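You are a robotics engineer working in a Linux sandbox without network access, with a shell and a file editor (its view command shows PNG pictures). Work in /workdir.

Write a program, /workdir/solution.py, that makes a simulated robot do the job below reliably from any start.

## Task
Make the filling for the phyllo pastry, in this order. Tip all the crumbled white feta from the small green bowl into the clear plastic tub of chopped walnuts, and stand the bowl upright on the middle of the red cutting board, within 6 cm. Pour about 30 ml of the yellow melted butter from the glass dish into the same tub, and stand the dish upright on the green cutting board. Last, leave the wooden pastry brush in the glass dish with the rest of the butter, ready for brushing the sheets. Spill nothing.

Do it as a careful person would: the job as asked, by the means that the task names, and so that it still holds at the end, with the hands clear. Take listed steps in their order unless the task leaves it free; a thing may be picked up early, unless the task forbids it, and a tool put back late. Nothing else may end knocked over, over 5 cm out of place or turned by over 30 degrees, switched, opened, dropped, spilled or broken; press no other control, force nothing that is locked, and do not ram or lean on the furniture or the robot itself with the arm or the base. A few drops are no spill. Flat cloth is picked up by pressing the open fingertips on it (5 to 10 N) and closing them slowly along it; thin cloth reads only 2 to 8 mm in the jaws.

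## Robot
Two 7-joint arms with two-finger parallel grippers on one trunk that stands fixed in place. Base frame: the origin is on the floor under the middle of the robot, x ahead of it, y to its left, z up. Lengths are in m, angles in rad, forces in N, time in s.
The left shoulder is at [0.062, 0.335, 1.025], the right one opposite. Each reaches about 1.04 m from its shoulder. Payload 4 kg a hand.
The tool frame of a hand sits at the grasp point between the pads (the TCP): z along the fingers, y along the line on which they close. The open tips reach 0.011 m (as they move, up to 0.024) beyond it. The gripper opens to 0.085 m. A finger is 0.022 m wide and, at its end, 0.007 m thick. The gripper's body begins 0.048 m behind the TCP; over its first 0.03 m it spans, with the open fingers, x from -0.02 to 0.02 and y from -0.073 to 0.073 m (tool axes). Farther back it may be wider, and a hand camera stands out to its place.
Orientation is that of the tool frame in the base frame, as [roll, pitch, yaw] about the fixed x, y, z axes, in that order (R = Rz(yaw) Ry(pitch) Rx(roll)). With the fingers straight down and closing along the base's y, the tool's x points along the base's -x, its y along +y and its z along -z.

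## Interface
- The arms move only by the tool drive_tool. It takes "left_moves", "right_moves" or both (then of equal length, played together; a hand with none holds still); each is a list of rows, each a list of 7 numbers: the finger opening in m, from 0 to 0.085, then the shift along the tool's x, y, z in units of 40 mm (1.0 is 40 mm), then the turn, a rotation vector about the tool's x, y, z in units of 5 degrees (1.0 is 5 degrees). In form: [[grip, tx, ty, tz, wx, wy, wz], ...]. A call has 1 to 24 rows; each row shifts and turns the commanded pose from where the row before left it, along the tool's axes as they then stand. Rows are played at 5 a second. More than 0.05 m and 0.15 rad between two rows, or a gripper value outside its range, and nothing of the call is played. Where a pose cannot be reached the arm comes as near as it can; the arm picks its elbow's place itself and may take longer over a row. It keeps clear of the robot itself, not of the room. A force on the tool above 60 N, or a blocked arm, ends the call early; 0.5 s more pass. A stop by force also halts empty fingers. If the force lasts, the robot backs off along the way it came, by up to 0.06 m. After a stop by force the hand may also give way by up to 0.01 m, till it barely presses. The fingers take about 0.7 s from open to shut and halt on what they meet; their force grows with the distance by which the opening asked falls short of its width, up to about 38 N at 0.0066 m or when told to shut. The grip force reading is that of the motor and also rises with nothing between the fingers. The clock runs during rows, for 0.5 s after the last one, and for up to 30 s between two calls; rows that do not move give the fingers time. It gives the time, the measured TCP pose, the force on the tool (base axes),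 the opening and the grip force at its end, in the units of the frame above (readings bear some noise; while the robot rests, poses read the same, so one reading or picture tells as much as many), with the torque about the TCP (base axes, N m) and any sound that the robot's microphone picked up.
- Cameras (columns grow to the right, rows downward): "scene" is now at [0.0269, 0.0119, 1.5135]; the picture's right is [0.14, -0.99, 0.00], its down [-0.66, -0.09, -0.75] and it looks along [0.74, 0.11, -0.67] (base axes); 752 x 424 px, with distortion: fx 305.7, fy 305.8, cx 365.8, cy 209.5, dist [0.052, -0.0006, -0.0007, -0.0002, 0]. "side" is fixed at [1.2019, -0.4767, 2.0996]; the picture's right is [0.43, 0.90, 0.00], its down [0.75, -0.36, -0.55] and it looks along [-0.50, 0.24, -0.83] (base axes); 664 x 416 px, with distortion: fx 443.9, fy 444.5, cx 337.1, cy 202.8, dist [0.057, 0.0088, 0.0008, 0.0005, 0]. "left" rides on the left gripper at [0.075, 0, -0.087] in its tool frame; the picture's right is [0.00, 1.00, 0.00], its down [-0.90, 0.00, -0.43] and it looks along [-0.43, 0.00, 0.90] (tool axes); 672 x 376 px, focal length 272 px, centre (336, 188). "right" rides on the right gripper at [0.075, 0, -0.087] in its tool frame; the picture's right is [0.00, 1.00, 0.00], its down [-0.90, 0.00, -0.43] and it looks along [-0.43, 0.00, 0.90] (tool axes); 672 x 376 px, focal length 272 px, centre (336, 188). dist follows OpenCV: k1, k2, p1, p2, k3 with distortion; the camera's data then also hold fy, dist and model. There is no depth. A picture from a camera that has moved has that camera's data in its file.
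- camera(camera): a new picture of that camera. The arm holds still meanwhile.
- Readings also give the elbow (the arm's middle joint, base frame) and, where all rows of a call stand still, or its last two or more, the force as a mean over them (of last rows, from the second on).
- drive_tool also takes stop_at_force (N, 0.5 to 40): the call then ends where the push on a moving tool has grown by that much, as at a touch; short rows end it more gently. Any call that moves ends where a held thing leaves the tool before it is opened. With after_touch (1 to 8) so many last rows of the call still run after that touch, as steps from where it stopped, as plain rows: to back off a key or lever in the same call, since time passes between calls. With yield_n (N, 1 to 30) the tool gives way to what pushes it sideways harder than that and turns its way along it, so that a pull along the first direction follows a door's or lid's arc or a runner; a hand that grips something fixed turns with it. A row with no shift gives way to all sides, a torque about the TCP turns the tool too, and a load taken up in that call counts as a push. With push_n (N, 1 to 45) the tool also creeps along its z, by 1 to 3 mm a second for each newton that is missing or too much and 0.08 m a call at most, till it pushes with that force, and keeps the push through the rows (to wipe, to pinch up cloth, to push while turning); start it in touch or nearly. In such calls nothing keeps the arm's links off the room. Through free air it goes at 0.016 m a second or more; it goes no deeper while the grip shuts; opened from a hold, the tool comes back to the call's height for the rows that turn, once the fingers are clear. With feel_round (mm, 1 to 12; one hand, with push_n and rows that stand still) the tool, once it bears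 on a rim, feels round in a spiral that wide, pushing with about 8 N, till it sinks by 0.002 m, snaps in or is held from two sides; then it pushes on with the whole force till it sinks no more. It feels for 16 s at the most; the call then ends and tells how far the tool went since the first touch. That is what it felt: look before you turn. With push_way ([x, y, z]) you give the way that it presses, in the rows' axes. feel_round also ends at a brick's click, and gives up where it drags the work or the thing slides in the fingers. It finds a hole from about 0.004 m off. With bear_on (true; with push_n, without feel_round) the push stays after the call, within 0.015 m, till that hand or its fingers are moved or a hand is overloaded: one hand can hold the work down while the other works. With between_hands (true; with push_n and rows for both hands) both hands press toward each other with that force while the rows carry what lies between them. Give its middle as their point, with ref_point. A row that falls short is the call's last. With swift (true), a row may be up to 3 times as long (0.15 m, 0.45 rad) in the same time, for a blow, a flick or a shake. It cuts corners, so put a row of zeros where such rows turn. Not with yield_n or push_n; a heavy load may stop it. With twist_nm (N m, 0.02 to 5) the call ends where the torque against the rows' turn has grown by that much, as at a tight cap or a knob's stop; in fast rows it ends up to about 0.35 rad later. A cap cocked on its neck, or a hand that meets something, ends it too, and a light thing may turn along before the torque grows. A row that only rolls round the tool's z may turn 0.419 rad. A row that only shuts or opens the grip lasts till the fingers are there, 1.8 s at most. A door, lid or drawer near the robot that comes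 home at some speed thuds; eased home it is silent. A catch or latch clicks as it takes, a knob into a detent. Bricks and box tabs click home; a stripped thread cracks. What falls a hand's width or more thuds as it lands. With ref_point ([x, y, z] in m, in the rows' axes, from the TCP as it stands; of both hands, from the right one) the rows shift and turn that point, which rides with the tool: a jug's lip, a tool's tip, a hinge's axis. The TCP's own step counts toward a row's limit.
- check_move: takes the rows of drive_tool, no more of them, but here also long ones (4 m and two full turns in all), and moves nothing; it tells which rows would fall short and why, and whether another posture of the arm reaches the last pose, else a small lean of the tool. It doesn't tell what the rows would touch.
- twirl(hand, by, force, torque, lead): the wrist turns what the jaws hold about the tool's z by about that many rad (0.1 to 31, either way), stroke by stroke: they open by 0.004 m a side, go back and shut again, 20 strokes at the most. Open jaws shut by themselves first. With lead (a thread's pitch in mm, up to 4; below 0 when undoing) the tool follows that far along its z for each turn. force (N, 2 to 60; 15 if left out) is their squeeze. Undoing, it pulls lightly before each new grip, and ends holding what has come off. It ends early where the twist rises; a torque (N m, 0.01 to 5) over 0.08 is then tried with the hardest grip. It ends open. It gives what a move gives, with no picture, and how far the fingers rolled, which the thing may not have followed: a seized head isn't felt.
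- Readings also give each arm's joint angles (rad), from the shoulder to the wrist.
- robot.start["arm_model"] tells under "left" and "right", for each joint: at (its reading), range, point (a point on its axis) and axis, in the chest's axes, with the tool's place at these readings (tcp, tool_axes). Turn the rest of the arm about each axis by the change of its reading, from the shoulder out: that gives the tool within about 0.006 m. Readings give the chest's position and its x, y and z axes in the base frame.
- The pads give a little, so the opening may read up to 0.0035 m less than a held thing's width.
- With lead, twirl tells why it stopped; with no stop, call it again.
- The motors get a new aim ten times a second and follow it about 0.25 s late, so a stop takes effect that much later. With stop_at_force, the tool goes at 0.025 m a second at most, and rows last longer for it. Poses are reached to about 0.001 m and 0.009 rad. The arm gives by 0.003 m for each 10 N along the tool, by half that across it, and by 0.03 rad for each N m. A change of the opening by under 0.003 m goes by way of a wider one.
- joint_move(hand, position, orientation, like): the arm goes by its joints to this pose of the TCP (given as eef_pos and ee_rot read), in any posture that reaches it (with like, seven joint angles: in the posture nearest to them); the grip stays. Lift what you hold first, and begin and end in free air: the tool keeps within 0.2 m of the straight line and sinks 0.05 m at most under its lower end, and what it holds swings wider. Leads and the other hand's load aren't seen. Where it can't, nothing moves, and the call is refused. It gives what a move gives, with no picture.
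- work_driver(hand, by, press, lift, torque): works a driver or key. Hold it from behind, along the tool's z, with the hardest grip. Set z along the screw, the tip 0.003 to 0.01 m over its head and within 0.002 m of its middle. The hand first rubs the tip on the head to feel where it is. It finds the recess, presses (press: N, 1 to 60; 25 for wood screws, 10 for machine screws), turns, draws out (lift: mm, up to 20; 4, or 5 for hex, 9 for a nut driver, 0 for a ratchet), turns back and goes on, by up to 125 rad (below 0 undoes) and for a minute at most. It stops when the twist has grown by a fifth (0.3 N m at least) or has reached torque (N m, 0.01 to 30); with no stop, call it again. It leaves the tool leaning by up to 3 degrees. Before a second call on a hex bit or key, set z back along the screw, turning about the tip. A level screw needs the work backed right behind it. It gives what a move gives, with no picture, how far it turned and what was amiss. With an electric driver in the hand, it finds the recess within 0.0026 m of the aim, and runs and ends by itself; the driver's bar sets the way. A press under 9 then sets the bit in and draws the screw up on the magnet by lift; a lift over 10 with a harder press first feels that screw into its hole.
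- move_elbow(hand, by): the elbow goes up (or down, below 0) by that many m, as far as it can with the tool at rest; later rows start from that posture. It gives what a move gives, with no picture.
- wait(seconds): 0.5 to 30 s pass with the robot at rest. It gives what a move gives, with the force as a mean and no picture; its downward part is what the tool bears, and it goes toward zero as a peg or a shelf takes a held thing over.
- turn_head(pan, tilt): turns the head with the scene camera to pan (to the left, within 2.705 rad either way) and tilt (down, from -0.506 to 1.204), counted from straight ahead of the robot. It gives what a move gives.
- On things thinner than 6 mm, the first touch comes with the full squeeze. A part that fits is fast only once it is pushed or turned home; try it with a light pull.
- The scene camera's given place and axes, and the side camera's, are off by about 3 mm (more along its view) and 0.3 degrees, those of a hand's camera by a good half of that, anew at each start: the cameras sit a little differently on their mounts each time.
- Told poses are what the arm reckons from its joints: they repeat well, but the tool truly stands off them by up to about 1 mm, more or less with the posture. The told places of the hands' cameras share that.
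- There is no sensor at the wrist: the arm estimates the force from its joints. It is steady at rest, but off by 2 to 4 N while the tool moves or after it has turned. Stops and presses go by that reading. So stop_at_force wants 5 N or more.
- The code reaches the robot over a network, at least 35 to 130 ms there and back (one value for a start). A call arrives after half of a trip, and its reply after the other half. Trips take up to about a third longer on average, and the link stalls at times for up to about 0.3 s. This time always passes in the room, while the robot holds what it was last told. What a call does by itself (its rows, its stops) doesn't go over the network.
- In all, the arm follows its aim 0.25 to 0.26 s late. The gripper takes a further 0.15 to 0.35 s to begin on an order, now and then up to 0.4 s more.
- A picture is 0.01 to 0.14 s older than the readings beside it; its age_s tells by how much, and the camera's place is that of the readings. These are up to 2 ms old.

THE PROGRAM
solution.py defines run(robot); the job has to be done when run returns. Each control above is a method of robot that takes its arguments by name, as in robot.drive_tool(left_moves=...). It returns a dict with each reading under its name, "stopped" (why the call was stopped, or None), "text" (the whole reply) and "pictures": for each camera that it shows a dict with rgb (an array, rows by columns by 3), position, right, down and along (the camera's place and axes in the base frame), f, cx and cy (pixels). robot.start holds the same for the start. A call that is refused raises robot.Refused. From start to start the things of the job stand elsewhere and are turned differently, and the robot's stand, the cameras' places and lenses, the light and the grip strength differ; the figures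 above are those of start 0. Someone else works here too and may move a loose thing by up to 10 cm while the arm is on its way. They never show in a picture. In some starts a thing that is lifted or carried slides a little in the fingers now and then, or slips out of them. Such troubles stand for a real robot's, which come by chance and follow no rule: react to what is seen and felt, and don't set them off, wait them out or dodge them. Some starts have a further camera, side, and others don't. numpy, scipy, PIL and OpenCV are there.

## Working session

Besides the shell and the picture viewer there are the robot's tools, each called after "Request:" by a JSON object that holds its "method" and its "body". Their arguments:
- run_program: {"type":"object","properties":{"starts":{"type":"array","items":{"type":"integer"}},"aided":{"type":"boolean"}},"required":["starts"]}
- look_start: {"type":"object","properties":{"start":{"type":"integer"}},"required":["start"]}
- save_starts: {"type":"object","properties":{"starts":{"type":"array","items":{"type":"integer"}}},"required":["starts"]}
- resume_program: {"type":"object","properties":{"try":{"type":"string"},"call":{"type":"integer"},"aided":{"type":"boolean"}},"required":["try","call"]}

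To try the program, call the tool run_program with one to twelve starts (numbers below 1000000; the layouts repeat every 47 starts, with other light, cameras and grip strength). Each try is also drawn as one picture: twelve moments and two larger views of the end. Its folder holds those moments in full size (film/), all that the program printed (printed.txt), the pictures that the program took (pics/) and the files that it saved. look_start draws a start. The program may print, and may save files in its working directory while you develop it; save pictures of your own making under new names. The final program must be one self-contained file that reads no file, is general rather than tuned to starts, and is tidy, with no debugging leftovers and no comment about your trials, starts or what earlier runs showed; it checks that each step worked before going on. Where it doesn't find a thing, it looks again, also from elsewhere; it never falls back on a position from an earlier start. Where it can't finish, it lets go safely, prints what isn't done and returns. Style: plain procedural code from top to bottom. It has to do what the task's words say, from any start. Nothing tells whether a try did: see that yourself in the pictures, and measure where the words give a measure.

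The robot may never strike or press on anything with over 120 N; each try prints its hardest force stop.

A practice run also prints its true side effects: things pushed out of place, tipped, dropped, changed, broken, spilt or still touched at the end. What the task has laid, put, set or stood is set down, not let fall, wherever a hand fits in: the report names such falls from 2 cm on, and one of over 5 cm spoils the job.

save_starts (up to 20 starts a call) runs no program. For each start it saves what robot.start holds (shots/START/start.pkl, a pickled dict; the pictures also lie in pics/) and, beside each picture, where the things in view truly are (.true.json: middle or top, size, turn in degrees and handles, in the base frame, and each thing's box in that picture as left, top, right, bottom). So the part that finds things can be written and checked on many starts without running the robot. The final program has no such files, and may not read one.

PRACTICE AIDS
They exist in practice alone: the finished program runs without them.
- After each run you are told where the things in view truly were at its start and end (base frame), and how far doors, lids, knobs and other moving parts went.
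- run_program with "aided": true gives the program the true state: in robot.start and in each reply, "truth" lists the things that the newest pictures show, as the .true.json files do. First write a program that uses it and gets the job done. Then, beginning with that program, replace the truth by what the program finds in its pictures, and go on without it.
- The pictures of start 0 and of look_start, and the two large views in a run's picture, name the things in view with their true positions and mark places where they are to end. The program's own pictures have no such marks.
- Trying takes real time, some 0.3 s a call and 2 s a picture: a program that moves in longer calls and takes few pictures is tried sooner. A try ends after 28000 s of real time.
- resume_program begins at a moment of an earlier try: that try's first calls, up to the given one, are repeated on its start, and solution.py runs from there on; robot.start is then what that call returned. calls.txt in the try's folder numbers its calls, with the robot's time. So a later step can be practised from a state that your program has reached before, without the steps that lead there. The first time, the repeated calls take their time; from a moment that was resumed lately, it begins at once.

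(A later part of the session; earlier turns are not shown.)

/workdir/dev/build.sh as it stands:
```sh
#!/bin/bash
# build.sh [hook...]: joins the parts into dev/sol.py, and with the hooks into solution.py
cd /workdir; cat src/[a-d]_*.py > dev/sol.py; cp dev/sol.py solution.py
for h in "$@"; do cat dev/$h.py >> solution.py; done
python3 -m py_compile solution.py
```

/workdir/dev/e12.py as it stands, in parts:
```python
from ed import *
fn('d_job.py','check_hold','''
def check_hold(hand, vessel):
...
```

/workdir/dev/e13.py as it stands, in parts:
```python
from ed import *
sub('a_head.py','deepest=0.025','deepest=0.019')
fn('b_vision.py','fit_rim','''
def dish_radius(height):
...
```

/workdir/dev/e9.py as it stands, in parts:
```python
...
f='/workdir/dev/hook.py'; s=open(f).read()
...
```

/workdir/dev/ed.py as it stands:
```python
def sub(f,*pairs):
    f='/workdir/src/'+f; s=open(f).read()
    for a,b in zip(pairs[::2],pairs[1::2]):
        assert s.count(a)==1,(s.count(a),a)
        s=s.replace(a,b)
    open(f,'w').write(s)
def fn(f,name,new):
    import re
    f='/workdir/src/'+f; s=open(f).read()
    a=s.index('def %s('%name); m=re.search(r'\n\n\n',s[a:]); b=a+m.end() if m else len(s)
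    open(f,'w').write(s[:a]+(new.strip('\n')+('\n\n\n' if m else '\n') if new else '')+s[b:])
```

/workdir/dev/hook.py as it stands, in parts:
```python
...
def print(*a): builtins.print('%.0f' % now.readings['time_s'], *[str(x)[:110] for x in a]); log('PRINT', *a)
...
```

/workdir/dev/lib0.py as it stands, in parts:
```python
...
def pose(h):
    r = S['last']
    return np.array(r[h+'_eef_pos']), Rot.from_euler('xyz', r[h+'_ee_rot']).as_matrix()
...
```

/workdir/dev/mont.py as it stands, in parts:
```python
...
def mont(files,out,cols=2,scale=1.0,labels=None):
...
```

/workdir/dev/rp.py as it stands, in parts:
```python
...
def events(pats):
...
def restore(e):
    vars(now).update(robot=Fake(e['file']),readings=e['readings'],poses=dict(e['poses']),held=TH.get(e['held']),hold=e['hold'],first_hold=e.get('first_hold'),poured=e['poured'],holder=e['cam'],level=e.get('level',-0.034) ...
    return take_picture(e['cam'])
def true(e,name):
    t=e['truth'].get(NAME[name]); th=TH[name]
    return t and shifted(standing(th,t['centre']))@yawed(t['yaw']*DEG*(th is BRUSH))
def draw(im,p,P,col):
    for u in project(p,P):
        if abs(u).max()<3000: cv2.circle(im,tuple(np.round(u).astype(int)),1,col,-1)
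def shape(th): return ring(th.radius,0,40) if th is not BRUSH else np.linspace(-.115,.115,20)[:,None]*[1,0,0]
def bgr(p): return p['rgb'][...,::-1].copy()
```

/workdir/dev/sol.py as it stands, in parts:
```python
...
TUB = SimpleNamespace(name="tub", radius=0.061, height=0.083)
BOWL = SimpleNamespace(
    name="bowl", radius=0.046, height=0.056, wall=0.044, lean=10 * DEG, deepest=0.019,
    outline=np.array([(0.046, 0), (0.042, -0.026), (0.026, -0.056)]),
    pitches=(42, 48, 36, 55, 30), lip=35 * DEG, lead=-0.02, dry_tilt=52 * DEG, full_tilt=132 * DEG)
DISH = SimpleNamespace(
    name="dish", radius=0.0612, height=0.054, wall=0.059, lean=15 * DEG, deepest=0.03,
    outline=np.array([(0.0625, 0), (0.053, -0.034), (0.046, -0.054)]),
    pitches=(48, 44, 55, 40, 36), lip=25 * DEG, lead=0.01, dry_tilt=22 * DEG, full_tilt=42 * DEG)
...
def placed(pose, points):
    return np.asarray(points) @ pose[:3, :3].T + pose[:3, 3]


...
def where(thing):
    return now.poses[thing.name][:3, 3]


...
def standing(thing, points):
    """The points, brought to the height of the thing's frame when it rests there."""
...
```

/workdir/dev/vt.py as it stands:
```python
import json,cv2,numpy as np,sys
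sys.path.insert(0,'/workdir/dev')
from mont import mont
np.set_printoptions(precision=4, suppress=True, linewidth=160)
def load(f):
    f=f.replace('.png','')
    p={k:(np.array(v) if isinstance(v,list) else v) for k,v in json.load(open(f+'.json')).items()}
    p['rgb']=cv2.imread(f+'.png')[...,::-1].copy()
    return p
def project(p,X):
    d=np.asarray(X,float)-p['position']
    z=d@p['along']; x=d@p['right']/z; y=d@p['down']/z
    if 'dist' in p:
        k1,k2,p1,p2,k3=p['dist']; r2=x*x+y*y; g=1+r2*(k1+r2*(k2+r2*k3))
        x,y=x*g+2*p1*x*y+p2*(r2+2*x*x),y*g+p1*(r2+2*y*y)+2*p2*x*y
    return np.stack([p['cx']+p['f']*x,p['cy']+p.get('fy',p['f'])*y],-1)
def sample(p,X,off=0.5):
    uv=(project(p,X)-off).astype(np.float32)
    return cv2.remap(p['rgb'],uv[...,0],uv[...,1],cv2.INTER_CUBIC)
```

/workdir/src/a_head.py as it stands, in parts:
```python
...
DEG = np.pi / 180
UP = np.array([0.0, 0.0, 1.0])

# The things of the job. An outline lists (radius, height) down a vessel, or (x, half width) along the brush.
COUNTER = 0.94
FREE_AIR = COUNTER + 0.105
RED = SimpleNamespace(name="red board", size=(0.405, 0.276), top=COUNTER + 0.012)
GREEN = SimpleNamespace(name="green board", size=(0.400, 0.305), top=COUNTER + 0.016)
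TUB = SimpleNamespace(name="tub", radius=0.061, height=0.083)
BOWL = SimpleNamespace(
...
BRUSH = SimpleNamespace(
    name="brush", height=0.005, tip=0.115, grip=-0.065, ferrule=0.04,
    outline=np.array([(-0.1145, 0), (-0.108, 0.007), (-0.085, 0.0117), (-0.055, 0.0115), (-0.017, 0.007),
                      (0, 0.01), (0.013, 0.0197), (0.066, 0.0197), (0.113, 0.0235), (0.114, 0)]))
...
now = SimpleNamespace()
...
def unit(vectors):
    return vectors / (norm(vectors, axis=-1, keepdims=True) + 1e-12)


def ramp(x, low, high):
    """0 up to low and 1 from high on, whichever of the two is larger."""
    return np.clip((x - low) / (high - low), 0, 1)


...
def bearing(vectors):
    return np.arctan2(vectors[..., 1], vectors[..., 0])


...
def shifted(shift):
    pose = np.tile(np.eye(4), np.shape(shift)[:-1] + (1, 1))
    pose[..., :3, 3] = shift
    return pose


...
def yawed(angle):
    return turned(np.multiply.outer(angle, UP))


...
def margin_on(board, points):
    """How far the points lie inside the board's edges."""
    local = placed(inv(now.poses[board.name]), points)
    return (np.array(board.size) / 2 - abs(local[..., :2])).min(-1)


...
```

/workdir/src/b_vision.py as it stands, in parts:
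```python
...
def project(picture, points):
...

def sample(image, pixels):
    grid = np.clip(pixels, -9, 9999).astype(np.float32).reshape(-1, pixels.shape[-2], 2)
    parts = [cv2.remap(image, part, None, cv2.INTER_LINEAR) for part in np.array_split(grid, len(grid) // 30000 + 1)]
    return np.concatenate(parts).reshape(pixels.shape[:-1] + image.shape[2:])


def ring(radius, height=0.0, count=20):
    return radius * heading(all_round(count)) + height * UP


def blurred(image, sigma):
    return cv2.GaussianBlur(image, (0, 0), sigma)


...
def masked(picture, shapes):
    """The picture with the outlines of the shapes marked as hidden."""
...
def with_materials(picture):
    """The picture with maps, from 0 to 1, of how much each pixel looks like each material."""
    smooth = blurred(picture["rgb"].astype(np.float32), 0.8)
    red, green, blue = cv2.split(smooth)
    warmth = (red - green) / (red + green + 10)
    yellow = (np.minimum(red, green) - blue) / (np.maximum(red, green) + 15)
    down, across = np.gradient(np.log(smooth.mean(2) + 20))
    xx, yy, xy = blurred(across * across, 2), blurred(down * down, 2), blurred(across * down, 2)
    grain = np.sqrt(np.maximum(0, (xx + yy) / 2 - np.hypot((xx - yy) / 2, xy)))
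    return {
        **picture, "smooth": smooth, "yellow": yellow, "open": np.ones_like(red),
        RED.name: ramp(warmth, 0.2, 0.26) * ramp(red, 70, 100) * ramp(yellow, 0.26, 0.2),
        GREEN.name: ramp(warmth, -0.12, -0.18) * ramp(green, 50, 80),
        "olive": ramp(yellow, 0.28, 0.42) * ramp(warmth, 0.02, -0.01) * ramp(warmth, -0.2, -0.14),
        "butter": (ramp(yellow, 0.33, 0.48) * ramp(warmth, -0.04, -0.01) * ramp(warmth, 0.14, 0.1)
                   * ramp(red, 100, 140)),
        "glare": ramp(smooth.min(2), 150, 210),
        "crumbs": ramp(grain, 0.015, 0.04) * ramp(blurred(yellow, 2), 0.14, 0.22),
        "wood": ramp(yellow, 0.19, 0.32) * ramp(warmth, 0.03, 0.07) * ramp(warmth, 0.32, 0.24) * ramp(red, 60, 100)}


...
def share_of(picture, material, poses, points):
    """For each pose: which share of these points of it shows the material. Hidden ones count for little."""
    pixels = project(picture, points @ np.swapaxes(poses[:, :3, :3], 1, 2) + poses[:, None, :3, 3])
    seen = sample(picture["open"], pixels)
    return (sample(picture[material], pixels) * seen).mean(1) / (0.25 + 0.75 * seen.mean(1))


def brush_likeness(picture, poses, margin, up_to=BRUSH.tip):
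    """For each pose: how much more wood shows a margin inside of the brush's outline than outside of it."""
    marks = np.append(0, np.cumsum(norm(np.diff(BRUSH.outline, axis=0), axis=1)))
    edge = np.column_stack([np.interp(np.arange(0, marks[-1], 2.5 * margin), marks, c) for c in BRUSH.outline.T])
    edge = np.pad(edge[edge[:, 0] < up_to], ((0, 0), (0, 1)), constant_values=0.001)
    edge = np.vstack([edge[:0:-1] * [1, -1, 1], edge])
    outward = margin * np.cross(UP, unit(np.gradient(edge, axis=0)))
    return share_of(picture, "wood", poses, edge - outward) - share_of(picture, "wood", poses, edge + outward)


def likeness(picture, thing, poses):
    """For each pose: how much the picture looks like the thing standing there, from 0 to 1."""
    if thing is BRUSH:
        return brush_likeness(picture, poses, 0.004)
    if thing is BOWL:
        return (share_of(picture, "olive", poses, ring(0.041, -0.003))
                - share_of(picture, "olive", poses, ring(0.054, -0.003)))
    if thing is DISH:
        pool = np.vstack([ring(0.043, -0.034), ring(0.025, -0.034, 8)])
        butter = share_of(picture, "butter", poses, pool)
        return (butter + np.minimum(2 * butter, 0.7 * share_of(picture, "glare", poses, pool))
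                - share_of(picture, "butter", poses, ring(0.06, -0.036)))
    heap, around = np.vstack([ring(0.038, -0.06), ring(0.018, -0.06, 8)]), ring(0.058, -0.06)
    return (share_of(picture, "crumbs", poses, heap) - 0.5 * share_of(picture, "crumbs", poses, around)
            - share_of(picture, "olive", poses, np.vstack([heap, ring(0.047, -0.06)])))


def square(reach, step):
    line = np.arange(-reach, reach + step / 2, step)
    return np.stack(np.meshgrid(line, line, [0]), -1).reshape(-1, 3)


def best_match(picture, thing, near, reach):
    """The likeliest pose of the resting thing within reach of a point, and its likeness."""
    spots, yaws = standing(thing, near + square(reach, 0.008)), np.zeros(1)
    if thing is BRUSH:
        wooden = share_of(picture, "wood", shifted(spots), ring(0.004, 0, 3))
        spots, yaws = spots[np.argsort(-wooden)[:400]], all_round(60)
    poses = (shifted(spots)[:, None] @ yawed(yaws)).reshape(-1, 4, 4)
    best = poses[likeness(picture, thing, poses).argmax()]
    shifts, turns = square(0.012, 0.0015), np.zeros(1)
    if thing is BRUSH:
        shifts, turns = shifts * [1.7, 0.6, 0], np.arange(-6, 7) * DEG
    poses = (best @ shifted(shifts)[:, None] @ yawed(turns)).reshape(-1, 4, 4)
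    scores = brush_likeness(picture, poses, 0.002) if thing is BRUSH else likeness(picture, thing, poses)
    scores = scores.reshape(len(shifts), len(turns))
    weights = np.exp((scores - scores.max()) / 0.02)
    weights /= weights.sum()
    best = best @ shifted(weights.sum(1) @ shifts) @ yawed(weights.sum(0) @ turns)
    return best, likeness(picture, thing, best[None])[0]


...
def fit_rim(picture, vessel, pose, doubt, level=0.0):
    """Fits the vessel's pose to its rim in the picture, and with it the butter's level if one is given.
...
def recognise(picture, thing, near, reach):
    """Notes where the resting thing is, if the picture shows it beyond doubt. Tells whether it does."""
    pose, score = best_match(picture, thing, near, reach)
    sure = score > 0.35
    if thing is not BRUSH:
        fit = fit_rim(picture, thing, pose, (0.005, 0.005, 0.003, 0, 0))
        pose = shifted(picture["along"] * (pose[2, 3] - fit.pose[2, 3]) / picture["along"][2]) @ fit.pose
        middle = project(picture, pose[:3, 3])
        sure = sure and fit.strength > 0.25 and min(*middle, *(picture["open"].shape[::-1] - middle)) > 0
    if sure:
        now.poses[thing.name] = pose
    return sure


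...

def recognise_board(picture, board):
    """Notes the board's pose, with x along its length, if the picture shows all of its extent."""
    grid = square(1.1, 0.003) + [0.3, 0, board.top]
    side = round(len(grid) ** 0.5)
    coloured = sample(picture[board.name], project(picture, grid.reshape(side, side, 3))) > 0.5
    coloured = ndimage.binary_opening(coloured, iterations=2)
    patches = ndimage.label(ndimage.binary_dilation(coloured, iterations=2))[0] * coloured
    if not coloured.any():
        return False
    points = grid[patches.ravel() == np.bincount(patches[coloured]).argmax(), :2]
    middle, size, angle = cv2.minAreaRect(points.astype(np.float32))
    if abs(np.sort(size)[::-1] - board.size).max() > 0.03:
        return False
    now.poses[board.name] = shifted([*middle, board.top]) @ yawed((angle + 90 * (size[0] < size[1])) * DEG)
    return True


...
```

View /workdir/dev/m1.png

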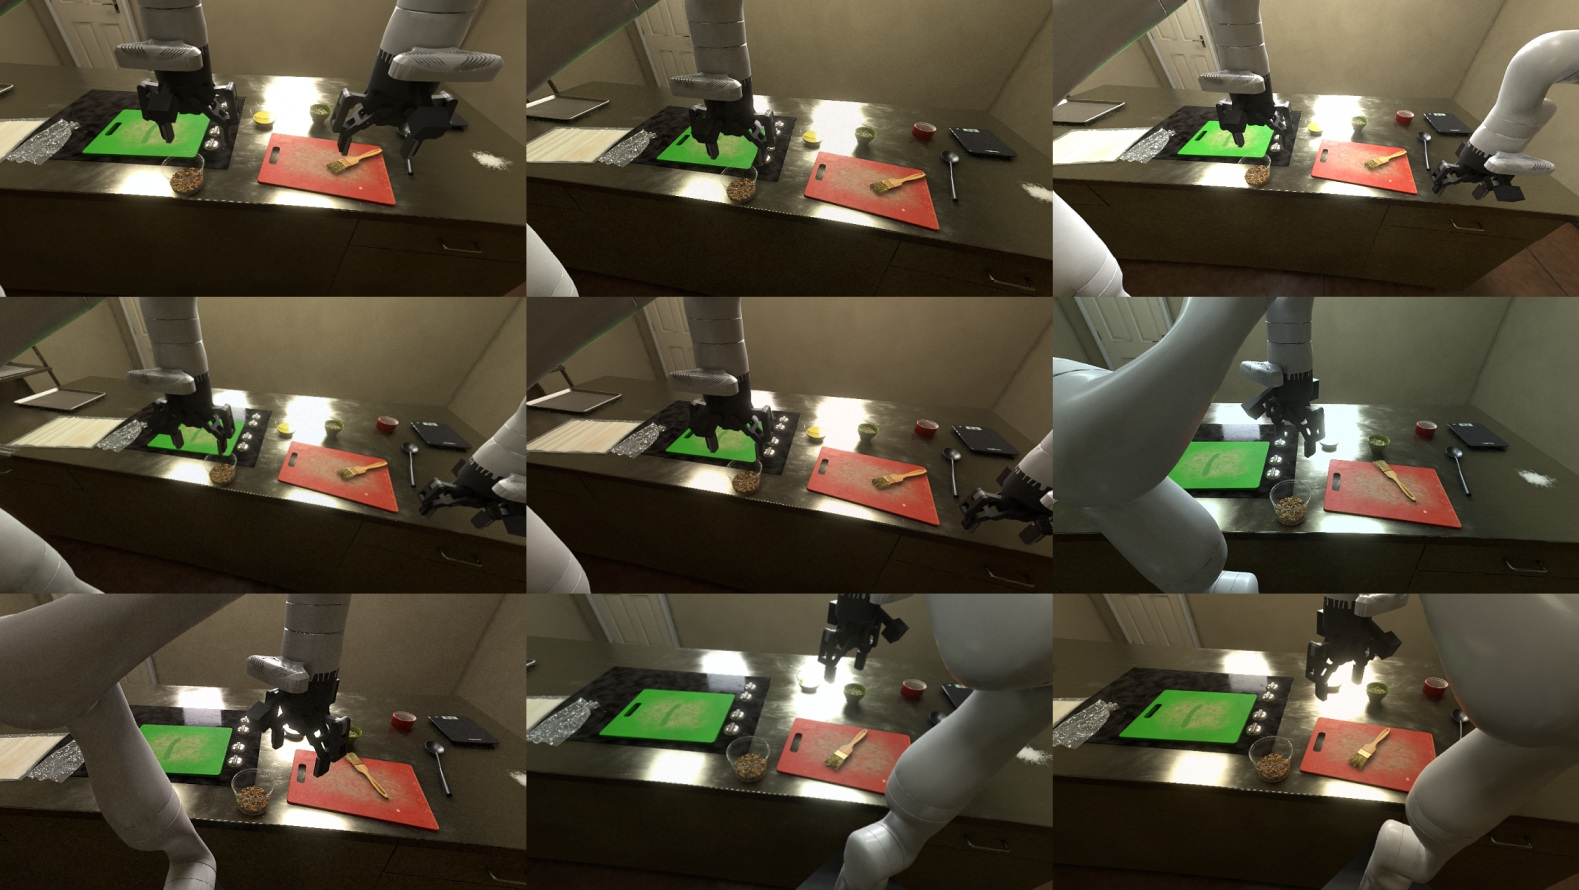

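```bash
cd /workdir/dev; cat > w1.py <<'EOF'
from rp import *
np.set_printoptions(precision=3)
def cast(rgb):
    s=cv2.resize(rgb,None,fx=.25,fy=.25,interpolation=cv2.INTER_AREA).reshape(-1,3).astype(float)
    s=s[(s.min(1)>25)&(s.max(1)<200)]
    c=np.log(s[:,[0,2]]/s[:,[1]]); m=np.array([0.12,-0.33])
    for _ in range(5): m=np.median(c[norm(c-m,axis=1)<0.3],0)
    return m,np.median(s[:,1])
if __name__=='__main__':
  for cam in('scene','left','right'):
    fs=sorted(glob.glob('../shots/*/pics/000_%s.png'%cam)); A=np.array([np.append(*cast(cv2.imread(f)[...,::-1])) for f in fs]); ids=np.array([f.split('/')[2] for f in fs])
    print(cam,np.percentile(A,[0,5,50,95,100],axis=0).T.round(2).tolist(),ids[np.argsort(A[:,0])[[0,1,2,3,-3,-2,-1]]],ids[np.argsort(A[:,1])[[0,1,2,-4,-3,-2,-1]]],ids[np.argsort(A[:,2])[[0,1,2,-3,-2,-1]]])
  for r in sorted(glob.glob('../runs/0[12][047]*')):
    o=r[8:]
    for cam in('scene','left','right'):
      A=np.array([np.append(*cast(cv2.imread(f)[...,::-1])) for f in sorted(glob.glob(r+'/pics/*%s.png'%cam))])
      if len(A)>1: o+=' | %s %s -> %s +- %s'%(cam[0],A[0,:2].round(2),np.median(A[1:],0)[:2].round(2),A[1:].std(0)[:2].round(2))
    print(o)
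EOF
python3 w1.py 2>&1 | grep -v Warn | sed 's/  */ /g'
```

```text
scene [[-0.02, 0.05, 0.12, 0.18, 0.19], [-0.48, -0.36, -0.31, -0.25, -0.22], [65.0, 69.7, 78.0, 94.3, 122.0]] ['48' '49' '13' '62' '16' '73' '55'] ['9' '65' '79' '49' '69' '62' '48'] ['95' '58' '73' '77' '111' '15']
left [[0.02, 0.04, 0.1, 0.16, 0.28], [-0.47, -0.34, -0.26, -0.2, -0.19], [57.0, 62.0, 67.0, 72.6, 77.0]] ['66' '4' '13' '31' '50' '25' '62'] ['62' '50' '33' '55' '48' '76' '95'] ['30' '77' '109' '70' '33' '1']
right [[0.02, 0.05, 0.12, 0.19, 0.36], [-0.49, -0.39, -0.31, -0.25, -0.19], [55.0, 58.0, 65.0, 73.0, 77.0]] ['62' '68' '30' '31' '1' '48' '95'] ['48' '1' '95' '31' '61' '62' '68'] ['0' '56' '27' '79' '26' '50']
010_start16 | s [ 0.19 -0.35] -> [ 0.19 -0.35] +- [0. 0.] | l [ 0.06 -0.21] -> [ 0.03 -0.15] +- [0.06 0.06] | r [ 0.16 -0.37] -> [ 0.12 -0.25] +- [0. 0.]
010_start22
010_start3 | s [ 0.13 -0.29] -> [ 0.13 -0.3 ] +- [0. 0.] | l [ 0.12 -0.3 ] -> [ 0.09 -0.23] +- [0.02 0.06] | r [ 0.06 -0.27] -> [ 0.03 -0.2 ] +- [0. 0.]
014_start0 | s [ 0.13 -0.32] -> [ 0.13 -0.32] +- [0. 0.] | l [ 0.1 -0.29] -> [ 0.1 -0.32] +- [0.01 0.03] | r [ 0.1 -0.28] -> [ 0.07 -0.27] +- [0.11 0.04]
014_start1 | s [ 0.09 -0.34] -> [ 0.09 -0.32] +- [0. 0.01] | l [ 0.08 -0.26] -> [ 0.07 -0.23] +- [0.02 0.07]
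014_start10 | s [ 0.13 -0.33] -> [ 0.14 -0.34] +- [0. 0.] | l [ 0.11 -0.31] -> [ 0.11 -0.31] +- [0.06 0.06]
014_start15 | s [ 0.12 -0.32] -> [ 0.12 -0.32] +- [0. 0.] | r [ 0.11 -0.32] -> [ 0.11 -0.31] +- [0.01 0.05]
014_start20 | s [ 0.13 -0.32] -> [ 0.14 -0.35] +- [0. 0.] | l [ 0.15 -0.32] -> [ 0.13 -0.27] +- [0.01 0.06] | r [ 0.14 -0.33] -> [ 0.11 -0.31] +- [0.01 0.03]
014_start8 | s [ 0.14 -0.34] -> [ 0.14 -0.34] +- [0. 0.] | l [ 0.14 -0.28] -> [ 0.12 -0.26] +- [0.01 0.05] | r [ 0.15 -0.31] -> [ 0.11 -0.29] +- [0.01 0.03]
017_start0 | s [ 0.13 -0.32] -> [ 0.13 -0.32] +- [0. 0.] | l [ 0.1 -0.29] -> [ 0.09 -0.28] +- [0.02 0.07] | r [ 0.1 -0.28] -> [ 0.07 -0.28] +- [0.12 0.04]
017_start11 | s [ 0.08 -0.31] -> [ 0.09 -0.33] +- [0. 0.] | l [ 0.06 -0.27] -> [ 0.05 -0.26] +- [0.02 0.07] | r [ 0.12 -0.33] -> [ 0.07 -0.27] +- [0.02 0.07]
017_start2 | s [ 0.13 -0.33] -> [ 0.13 -0.34] +- [0. 0.] | l [ 0.11 -0.25] -> [ 0.09 -0.24] +- [0.02 0.05] | r [ 0.12 -0.31] -> [ 0.08 -0.3 ] +- [0.01 0.03]
017_start3 | s [ 0.13 -0.29] -> [ 0.13 -0.3 ] +- [0. 0.] | l [ 0.12 -0.3 ] -> [ 0.1 -0.22] +- [0.02 0.06] | r [ 0.06 -0.27] -> [ 0.04 -0.24] +- [0.01 0.02]
017_start34 | s [ 0.13 -0.33] -> [ 0.13 -0.33] +- [0. 0.] | l [ 0.04 -0.21] -> [ 0.03 -0.22] +- [0.02 0.07] | r [ 0.12 -0.29] -> [ 0.09 -0.3 ] +- [0.02 0.06]
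017_start4 | s [ 0.06 -0.27] -> [ 0.06 -0.29] +- [0. 0.] | l [ 0.02 -0.25] -> [-0.01 -0.18] +- [0.02 0.06] | r [ 0.06 -0.3 ] -> [ 0.03 -0.23] +- [0.01 0.02]
017_start5 | s [ 0.13 -0.36] -> [ 0.13 -0.37] +- [0. 0.] | l [ 0.09 -0.25] -> [ 0.09 -0.29] +- [0.01 0.03]
017_start6 | s [ 0.11 -0.32] -> [ 0.12 -0.32] +- [0. 0.] | l [ 0.11 -0.31] -> [ 0.09 -0.26] +- [0.02 0.06] | r [ 0.13 -0.3 ] -> [ 0.1 -0.29] +- [0.01 0.02]
017_start7 | s [ 0.05 -0.26] -> [ 0.05 -0.26] +- [0. 0.] | l [ 0.08 -0.23] -> [ 0.05 -0.2 ] +- [0.01 0.05] | r [ 0.09 -0.27] -> [ 0.06 -0.26] +- [0.01 0.04]
017_start9 | s [ 0.15 -0.48] -> [ 0.15 -0.49] +- [0. 0.] | l [ 0.14 -0.33] -> [ 0.12 -0.26] +- [0.02 0.07] | r [ 0.11 -0.3 ] -> [ 0.09 -0.3 ] +- [0.1 0.05]
020_start12 | s [ 0.09 -0.29] -> [ 0.09 -0.3 ] +- [0. 0.] | l [ 0.05 -0.27] -> [ 0.02 -0.21] +- [0.1 0.06] | r [ 0.07 -0.26] -> [ 0.05 -0.25] +- [0.01 0.03]
020_start13 | s [ 0.03 -0.27] -> [ 0.04 -0.28] +- [0. 0.] | l [ 0.03 -0.21] -> [ 0.01 -0.16] +- [0.01 0.04] | r [ 0.1 -0.29] -> [ 0.07 -0.27] +- [0.02 0.05]
020_start14 | s [ 0.08 -0.3 ] -> [ 0.09 -0.32] +- [0. 0.] | l [ 0.06 -0.27] -> [ 0.04 -0.24] +- [0.02 0.07] | r [ 0.09 -0.3 ] -> [ 0.07 -0.31] +- [0.02 0.04]
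020_start16 | s [ 0.19 -0.35] -> [ 0.19 -0.36] +- [0. 0.] | l [ 0.06 -0.21] -> [ 0.05 -0.21] +- [0.07 0.05] | r [ 0.16 -0.37] -> [ 0.12 -0.29] +- [0.03 0.05]
020_start17 | s [ 0.13 -0.32] -> [ 0.12 -0.31] +- [0.01 0.01] | l [ 0.13 -0.25] -> [ 0.1 -0.24] +- [0.01 0.05] | r [ 0.15 -0.33] -> [ 0.11 -0.3 ] +- [0.01 0.06]
020_start18 | s [ 0.11 -0.27] -> [ 0.13 -0.31] +- [0. 0.] | l [ 0.08 -0.27] -> [ 0.05 -0.14] +- [0.02 0.06] | r [ 0.11 -0.3 ] -> [ 0.08 -0.26] +- [0.01 0.03]
020_start19 | s [ 0.13 -0.36] -> [ 0.13 -0.39] +- [0. 0.] | l [ 0.12 -0.32] -> [ 0.11 -0.3 ] +- [0.02 0.06] | r [ 0.08 -0.32] -> [ 0.06 -0.26] +- [0.02 0.05]
020_start21 | s [ 0.08 -0.27] -> [ 0.1 -0.29] +- [0. 0.] | l [ 0.05 -0.24] -> [ 0.02 -0.14] +- [0.02 0.07] | r [ 0.09 -0.27] -> [ 0.06 -0.24] +- [0.01 0.05]
020_start22 | s [ 0.11 -0.29] -> [ 0.12 -0.31] +- [0. 0.] | l [ 0.1 -0.23] -> [ 0.08 -0.21] +- [0.01 0.05] | r [ 0.15 -0.33] -> [ 0.12 -0.3 ] +- [0.01 0.05]
020_start23 | s [ 0.13 -0.3 ] -> [ 0.14 -0.31] +- [0. 0.] | l [ 0.11 -0.24] -> [ 0.1 -0.22] +- [0.02 0.07] | r [ 0.1 -0.26] -> [ 0.07 -0.22] +- [0.01 0.04]
020_start24 | s [ 0.16 -0.34] -> [ 0.17 -0.35] +- [0. 0.] | l [ 0.07 -0.26] -> [ 0.04 -0.23] +- [0.02 0.05] | r [ 0.17 -0.33] -> [ 0.15 -0.32] +- [0.01 0.02]
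020_start5 | s [ 0.13 -0.36] -> [ 0.13 -0.37] +- [0. 0.] | l [ 0.09 -0.25] -> [ 0.08 -0.26] +- [0.01 0.04]
```

```bash
cd /workdir/dev; cat > w2.py <<'EOF'
from rp import *
import collections
np.set_printoptions(precision=3)
def cast(rgb,hi=110,rad=0.15):
    s=cv2.resize(rgb,None,fx=.25,fy=.25,interpolation=cv2.INTER_AREA).reshape(-1,3).astype(float)
    s=s[(s.min(1)>30)&(s.max(1)<hi)]
    c=np.log(s[:,[0,2]]/s[:,[1]]); m=np.array([0.1,-0.32])
    for _ in range(4): k=norm(c-m,axis=1)<rad; m=np.median(c[k],0) if k.any() else m
    return m,k.sum()
D=collections.defaultdict(list); C=collections.defaultdict(dict)
for e in events(['014*','017*','020*']):
    if e['f'] not in('recognise','glimpse') or e['reach']==0.2: continue
    p=load(e['file']); vars(now).update(poses=e['poses']); T=true(e,e['thing']); m,n=cast(p['rgb']); C[e['run'],e['cam']][e['n']]=[*m,n]
    if T is None or e['thing']=='tub': continue
    pts={'bowl':ring(0.042,-0.003),'dish':ring(0.03,-0.034),'brush':np.linspace(-0.08,0,20)[:,None]*[1,0,0]}[e['thing']]
    u=project(p,placed(T,pts)); s=sample(blurred(p['rgb'].astype(np.float32),0.8),u[None])[0]
    if s.min()<1: continue
    D[e['thing'],e['cam']=='scene'].append([*np.median(np.log(s[:,[0,2]]/s[:,[1]]),0),*m])
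for k,v in D.items():
    v=np.array(v); print(k,len(v),'R/G',np.percentile(v[:,0],[0,5,50,95,100]),'norm',np.percentile(v[:,0]-v[:,2]+0.1,[0,5,50,95,100]),'std',v[:,:2].std(0),(v[:,:2]-v[:,2:]).std(0))
dev=np.vstack([np.array(list(v.values()))-np.append(np.median(list(v.values()),0)[:2],0) for v in C.values() if len(v)>2])
print(np.percentile(dev,[0,5,50,95,100],axis=0).T)
for cam in('scene','left','right'): print(cam,np.percentile([np.median(list(v.values()),0) for k,v in C.items() if k[1]==cam],[0,50,100],axis=0).T.round(2).tolist())
EOF
python3 w2.py 2>&1 | grep -v Warn | sed 's/  */ /g'
```

```text
('brush', True) 28 R/G [0.038 0.175 0.274 0.356 0.422] norm [0.017 0.159 0.241 0.365 0.39 ] std [0.068 0.104] [0.068 0.09 ]
('brush', False) 150 R/G [0.12 0.24 0.307 0.368 0.403] norm [0.046 0.252 0.314 0.376 0.408] std [0.043 0.105] [0.046 0.106]
('bowl', False) 104 R/G [-0.191 -0.168 -0.102 -0.05 0.083] norm [-0.167 -0.15 -0.099 -0.07 0.083] std [0.039 0.337] [0.03 0.331]
('dish', False) 122 R/G [-0.001 0.034 0.089 0.15 0.169] norm [-0.022 0.021 0.102 0.188 0.199] std [0.041 0.325] [0.043 0.341]
[[ -0.077 -0.019 0. 0.021 0.038]
 [ -0.122 -0.064 0. 0.053 0.26 ]
 [ 323. 968.6 3142. 7367.8 9103. ]]
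scene [[0.04, 0.13, 0.2], [-0.49, -0.33, -0.27], [3742.0, 7444.5, 9084.0]]
left [[0.02, 0.1, 0.15], [-0.38, -0.31, -0.26], [1065.0, 2817.0, 6262.5]]
right [[0.03, 0.09, 0.16], [-0.37, -0.31, -0.25], [2104.0, 3221.0, 4391.0]]
```

```bash
cd /workdir/dev; cat > /tmp/e.py <<'EOF'
import sys; sys.path.insert(0,'/workdir/dev')
from ed import *
sub('a_head.py','''RED = SimpleNamespace(name="red board", size=(0.405, 0.276), top=COUNTER + 0.012)
GREEN = SimpleNamespace(name="green board", size=(0.400, 0.305), top=COUNTER + 0.016)
''','''OBLONG = np.array([(-0.5, 0), (-0.5, 0.5), (0.5, 0.5), (0.5, 0)])
RED = SimpleNamespace(name="red board", material="red", outline=OBLONG * (0.405, 0.276), top=COUNTER + 0.012)
GREEN = SimpleNamespace(name="green board", material="green", outline=OBLONG * (0.400, 0.305), top=COUNTER + 0.016)
''','name="brush", height','name="brush", material="wood", height','along the brush.','along a flat thing.',
'(np.array(board.size) / 2 - abs','(board.outline.max(0) - abs')
sub('b_vision.py','RED.name: ramp(warmth, 0.2, 0.26)','"red": ramp(warmth, 0.1, 0.22)','GREEN.name: ramp(warmth, -0.12, -0.18)','"green": ramp(warmth, -0.08, -0.16)',
'return brush_likeness(picture, poses, 0.004)','return outline_likeness(picture, BRUSH, poses, 0.004)','brush_likeness(picture, poses, 0.002)','outline_likeness(picture, BRUSH, poses, 0.002)')
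sub('d_job.py','brush_likeness(picture, poses,','outline_likeness(picture, BRUSH, poses,')
fn('b_vision.py','brush_likeness','''
def outline_likeness(picture, thing, poses, margin, up_to=np.inf):
    """For each pose: how much more of the flat thing's material shows a margin inside of its outline than outside."""
    marks = np.append(0, np.cumsum(norm(np.diff(thing.outline, axis=0), axis=1)))
    edge = np.column_stack([np.interp(np.arange(0, marks[-1], 2.5 * margin), marks, c) for c in thing.outline.T])
    edge = np.pad(edge[edge[:, 0] < up_to], ((0, 0), (0, 1)), constant_values=0.001)
    edge = np.vstack([edge[:0:-1] * [1, -1, 1], edge])
    outward = margin * np.cross(UP, unit(np.gradient(edge, axis=0)))
    return (share_of(picture, thing.material, poses, edge - outward)
            - share_of(picture, thing.material, poses, edge + outward))
''')
fn('b_vision.py','recognise_board','''
def recognise_board(picture, board):
    """Notes the board's pose, with x along its length, if the picture shows most of its outline."""
    poses = shifted(square(1.0, 0.02) + [0.4, 0, board.top])
    best = poses[share_of(picture, board.material, poses, np.vstack([ring(0.12), ring(0.16)])).argmax()]
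    for step, turns in ((0.02, np.arange(0, 180, 6)), (0.008, np.arange(-8, 9, 2)), (0.004, np.arange(-3, 4))):
        poses = (best @ shifted(square(6 * step, 0.75 * step))[:, None] @ yawed(turns * DEG)).reshape(-1, 4, 4)
        best = poses[outline_likeness(picture, board, poses, step).argmax()]
    now.score = outline_likeness(picture, board, best[None], 0.008)[0]
    if outline_likeness(picture, board, best[None], 0.008)[0] > 0.0:
        now.poses[board.name] = best
''')
EOF
python3 /tmp/e.py; ./build.sh; cat > b1.py <<'EOF'
from rp import *
import time
R=[];t0=time.time()
fs=[(f,int(f.split('/')[2])) for f in sorted(glob.glob('../shots/*/pics/000_scene.png'))]+[(f,int(f.split('/')[2].split('start')[1])) for f in sorted(glob.glob('../runs/0[12][047]*/pics/*scene.png')) if '000_' not in f]
for f,s in fs:
    tr={t['name']:t for c in ('scene','side','left','right') if os.path.exists('../shots/%d/pics/000_%s.true.json'%(s,c)) for t in json.load(open('../shots/%d/pics/000_%s.true.json'%(s,c)))['things']}
    p=masked(with_materials(load(f)),[]); now.poses={}
    for b,n in((RED,'red cutting board'),(GREEN,'green cutting board')):
        recognise_board(p,b)
        if n not in tr or b.name not in now.poses: continue
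        T=now.poses[b.name]; t=tr[n]; e=(yawed(-t['yaw']*DEG)[:3,:3]@(T[:3,3]-t['top']))[:2]*1000
        R.append([b is RED,'runs' in f,s,*e,(bearing(T[:3,0])/DEG-t['yaw']+90)%180-90,now.score*100])
R=np.array(R); print((time.time()-t0)/len(fs))
for red in(1,0):
    A=R[R[:,0]==red]; m=np.median(A[:,3:6],0); print('red' if red else 'green','median',m,'score',np.percentile(A[:,6],[0,10,50,100]),'runs',np.sort(A[A[:,1]==1,6])[:8])
    e=norm(A[:,3:5]-m[:2],axis=1); print('err good',np.percentile(e[A[:,6]>55],[50,90,100])); print(A[(e>6)|(A[:,6]<55)][:,1:])
EOF
python3 b1.py
```

```text
0.3837772458791733
red median [19.9  5.3  0. ] score [54.4 83.  90.9 99.8] runs [54.4 56.6 61.8 82.9 85.3 85.8 85.8 86.9]
err good [ 4.4  9.7 13.4]
[[  0.    1.   16.9  -0.9  -0.   89.8]
 [  0.  109.   21.4  -1.8   0.   79.2]
 [  0.   11.   22.5  -1.2   1.   88.2]
 [  0.   12.   16.3  -5.    0.   92.7]
 [  0.   13.   21.3  -3.9   0.   83.5]
 [  0.   17.   24.3  13.2   1.   86.3]
 [  0.    2.   11.    1.    0.   94.1]
 [  0.   20.   27.    1.    0.   89.4]
 [  0.  205.   25.    0.3   1.   91. ]
 [  0.   23.   28.7  15.4   0.   91.6]
 [  0.   24.   19.4  -1.4   1.   97.5]
 [  0.   29.   13.5  12.    0.   95.1]
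 [  0.   31.   13.1  -1.6   0.   84.4]
 [  0.   32.   11.9   4.9   1.   85.5]
 [  0.   34.   25.1  -1.6   0.   89.8]
 [  0.   47.   15.6  11.    1.   86.3]
 [  0.   48.   24.9  10.   -0.   83.7]
 [  0.   49.   16.9  -0.4   0.   87.6]
 [  0.   51.   19.6  -1.4   0.   97.9]
 [  0.   52.   17.6  11.6   0.   90.8]
 [  0.   53.   21.3  -7.2   1.   98.6]
 [  0.   56.   19.5  12.    0.   96.9]
 [  0.   65.   18.   -1.3   1.   89.9]
 [  0.   67.   13.    4.4   0.   88.2]
 [  0.   69.   23.1  -3.2   1.   95.7]
 [  0.   71.   13.8   2.9   0.   90.1]
 [  0.   72.   27.1   5.5   1.   91.5]
 [  0.   73.    8.3   4.3   1.   99.1]
 [  0.   78.   26.5  10.4   1.   97.8]
 [  0.    8.   10.5   8.8   0.   86.6]
 [  0.   80.   11.9   1.9   0.   90.1]
 [  0.   95.   25.1  13.   -0.   85.4]
 [  1.    1.   13.9  -0.9  -0.   85.8]
 [  1.    1.   17.   -3.9   1.   85.3]
 [  1.    1.   15.9   0.1  -0.   82.9]
 [  1.   20.   27.    1.    1.   94. ]
 [  1.    8.   10.5   8.8   0.   87.8]
 [  1.   11.   22.   -0.8   1.   90.2]
 [  1.    2.   11.    1.    0.   93.6]
 [  1.   34.   25.1  -1.6   0.   89.8]
 [  1.   12.   16.3  -5.    0.   93.3]
 [  1.   13.   21.2  -6.7   1.   93.4]
 [  1.   17.   23.5  10.3   0.   85.8]
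 [  1.   17.   20.6  11.8   0.   86.9]
 [  1.   17.   23.4  10.4   0.   87.7]
 [  1.   17.   81.5 -51.6 -90.   54.4]
 [  1.   17.   27.6   6.5   0.   91.1]
 [  1.   23.   28.9  12.4   0.   91.6]]
green median [10.  3.  1.] score [48.2 60.  79.  99.9] runs [53.6 54.5 55.2 56.  59.4 62.3 63.5 64.1]
err good [ 5.6 11.3 15.6]
[[  0.    1.   10.7  -5.8   3.   60.9]
 [  0.  109.   13.9  -6.1   1.   79.7]
 [  0.  111.    3.    9.    1.   63.6]
 [  0.   12.    6.9  -8.1   1.   79.6]
 [  0.   13.   13.8  -6.    1.   68. ]
 [  0.   15.    5.    9.8   1.   60. ]
 [  0.  158.   11.    9.    1.   57.9]
 [  0.   17.   13.   11.9   1.   76.4]
 [  0.    2.    8.1  -5.    1.   81.8]
 [  0.   20.   18.   -7.1  -0.   70.1]
 [  0.  205.   22.   -0.9   2.   48.2]
 [  0.   21.   13.   -5.    2.   86.2]
 [  0.   22.    7.   10.9   2.   71.6]
 [  0.   23.   10.    9.    1.   91.8]
 [  0.   25.   13.   -1.2   1.   53.3]
 [  0.   26.    4.1   6.    1.   95.5]
 [  0.   30.   12.7  -4.1   1.   89.2]
 [  0.   31.    8.9  -4.    2.   89.2]
 [  0.   34.   18.   -6.2   1.   65.8]
 [  0.   47.    2.   15.9   2.   62. ]
 [  0.   49.   11.   -5.    1.   70.7]
 [  0.   50.   24.    7.2   2.   76.7]
 [  0.   51.   13.   -7.    1.   80.4]
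 [  0.   53.   12.   -7.    2.   75.7]
 [  0.   54.   16.9   0.1   2.   68.9]
 [  0.   55.   17.    7.9   2.   62.7]
 [  0.   59.   10.   -3.    2.   80.2]
 [  0.   60.    9.5  11.    2.   79.5]
 [  0.   63.   13.    5.    2.   53.3]
 [  0.   64.    7.1   8.9   2.   66.3]
 [  0.   65.   16.3   1.4   2.   75.6]
 [  0.   66.   21.9   0.1   2.   84.8]
 [  0.   73.   -4.8   8.    2.   70.6]
 [  0.    8.    3.    5.    1.   76. ]
 [  0.   80.    2.9  -0.    1.   74.9]
 [  0.   95.   16.    8.2   1.   67.5]
 [  1.    3.   11.8   4.1   2.   53.6]
 [  1.    1.    6.5  -9.6   0.   54.5]
 [  1.    1.    7.4  -5.8   2.   55.2]
 [  1.    1.    8.3  -7.9   1.   64.1]
 [  1.   15.    5.    9.8   1.   62.3]
 [  1.   15.    1.8   9.5   1.   56. ]
 [  1.   20.   17.9  -4.    1.   85.5]
 [  1.    8.    2.    6.    1.   97.7]
 [  1.    2.    8.   -5.    1.   96.8]
 [  1.   34.   17.8  -7.2   1.   69.5]
 [  1.   12.    6.9  -8.1   1.   79. ]
 [  1.   13.   13.8  -7.    1.   69.8]
 [  1.   17.   12.   11.    1.   97.6]
 [  1.   17.   10.1  15.    1.   99.3]
 [  1.   17.    7.1  14.9   2.   98.1]
 [  1.   19.    2.9   3.9   1.   99.4]
 [  1.   21.   12.9  -5.    1.   93.7]
 [  1.   22.    7.1   9.9   2.   99.9]]
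```

```bash
cd /workdir/dev; cat > /tmp/e.py <<'EOF'
import sys; sys.path.insert(0,'/workdir/dev')
from ed import *
sub('b_vision.py','''    now.score = outline_likeness(picture, board, best[None], 0.008)[0]
    if outline_likeness(picture, board, best[None], 0.008)[0] > 0.0:
''','''    now.score = outline_likeness(picture, board, best[None], 0.015)[0]
    if outline_likeness(picture, board, best[None], 0.015)[0] > 0.0 and in_view(picture, placed(best, ring(0.19))):
''','''        middle = project(picture, pose[:3, 3])
        sure = sure and fit.strength > 0.25 and min(*middle, *(picture["open"].shape[::-1] - middle)) > 0
''','''        sure = score > 0.55 and fit.strength > 0.22 and in_view(picture, pose[:3, 3])
''','def sample(image','''def in_view(picture, points):
    pixels = project(picture, points)
    return ((pixels > 0) & (pixels < picture["open"].shape[::-1])).all()


def sample(image''')
EOF
python3 /tmp/e.py; ./build.sh; sed -i 's/(e>6)|(A\[:,6\]<55)/(e>14)|(A[:,6]<65)/' b1.py; python3 b1.py
```

```text
0.4407722077199391
red median [19.9  5.3  0. ] score [ 66.6  90.5  97.  100. ] runs [66.6 68.6 90.6 90.7 91.2 92.  92.  92.6]
err good [ 4.4  9.7 13.4]
[]
green median [9.9 3.  1. ] score [ 50.9  65.7  88.5 100. ] runs [56.6 56.7 61.9 65.5 67.4 81.5 91.3 93.5]
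err good [ 5.4 11.5 15.6]
[[  0.    1.   10.7  -5.8   3.   62.2]
 [  0.  158.   11.    9.    1.   62.9]
 [  0.  205.   22.   -0.9   2.   50.9]
 [  0.   47.    2.   15.9   2.   65.4]
 [  0.   50.   24.    7.2   2.   95.2]
 [  0.   55.   17.    7.9   2.   60.1]
 [  0.   63.   13.    5.    2.   52.3]
 [  0.   64.    7.1   8.9   2.   63.7]
 [  0.   73.   -4.8   8.    2.   75.7]
 [  1.    3.   11.8   4.1   2.   56.7]
 [  1.    1.    6.5  -9.6   0.   56.6]
 [  1.    1.    7.4  -5.8   2.   61.9]]
```

```bash
cd /workdir/dev; cat > /tmp/e.py <<'EOF'
import sys; sys.path.insert(0,'/workdir/dev')
from ed import *
sub('b_vision.py','''    now.score = outline_likeness(picture, board, best[None], 0.015)[0]
''','','0.015)[0] > 0.0 and','0.015)[0] > 0.5 and')
EOF
python3 /tmp/e.py; ./build.sh; cat > f1.py <<'EOF'
"""false positives: best match away from the true thing, over all hand pictures with empty hand"""
import os; os.environ['OMP_NUM_THREADS']=os.environ['OPENBLAS_NUM_THREADS']='1'
from rp import *
import multiprocessing as mp
cv2.setNumThreads(1)
E=list({e['id']:e for e in events(sys.argv[1:]) if e['f'] in('recognise','glimpse') and not e['held']}.values())
def one(e):
    p=restore(e); out=[]
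    for th in(TUB,BOWL,DISH):
        T=true(e,th.name)
        if T is None: T=e['poses'].get(th.name)
        spots=standing(th,e['near']+square(0.48 if e['f']=='glimpse' else 0.2,0.008))
        if T is not None: spots=spots[norm(spots-T[:3,3],axis=1)>0.06]
        s=likeness(p,th,shifted(spots)); i=s.argmax(); st=0
        if s[i]>0.4 and e['f']!='glimpse': st=fit_rim(p,th,shifted(spots[i]),(0.005,0.005,0.003,0,0)).strength
        out.append([s[i],st,in_view(p,spots[i]),e['f']=='glimpse',*spots[i]])
    return out
with mp.Pool(2) as pool: A=np.array(pool.map(one,E))
ims=[];lab=[]
for k,th in enumerate((TUB,BOWL,DISH)):
  for g in(0,1):
    idx=np.where((A[:,k,3]==g)&(A[:,k,2]==1))[0]; idx=idx[np.argsort(-A[idx,k,0])]
    print(th.name,g,len(idx),(100*A[idx[:12],k,:2]).round().astype(int).tolist())
    for i in idx[:(5 if k==0 else 2)]:
        p=restore(E[i]); im=bgr(p); draw(im,p,A[i,k,4:]+shape(th),(255,0,255)); u=project(p,A[i,k,4:]); ims.append(cv2.getRectSubPix(im,(260,220),(float(u[0]),float(u[1])))); lab.append('%s %s %.2f %.2f'%(E[i]['id'],th.name,*A[i,k,:2]))
mont(ims,'m1.png',5,1,lab)
EOF
time python3 f1.py '017*' '020*'
```

```text
tub 0 247 [[68, 14], [61, 16], [60, 11], [59, 9], [58, 6], [58, 14], [57, 6], [57, 6], [57, 15], [57, 7], [57, 11], [56, 10]]
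tub 1 56 [[70, 0], [69, 0], [66, 0], [64, 0], [64, 0], [63, 0], [62, 0], [62, 0], [61, 0], [61, 0], [60, 0], [60, 0]]
bowl 0 222 [[34, 0], [33, 0], [30, 0], [29, 0], [29, 0], [29, 0], [28, 0], [27, 0], [26, 0], [26, 0], [26, 0], [25, 0]]
bowl 1 55 [[42, 0], [40, 0], [35, 0], [32, 0], [32, 0], [29, 0], [28, 0], [27, 0], [25, 0], [25, 0], [25, 0], [24, 0]]
dish 0 262 [[50, 8], [49, 7], [49, 1], [45, 5], [45, 1], [44, 5], [43, 5], [43, 6], [42, 5], [42, 5], [40, 7], [40, 0]]
dish 1 57 [[50, 0], [50, 0], [45, 0], [44, 0], [42, 0], [42, 0], [42, 0], [42, 0], [41, 0], [41, 0], [41, 0], [41, 0]]
real	0m28.915s
user	0m49.551s
sys	0m4.208s
```

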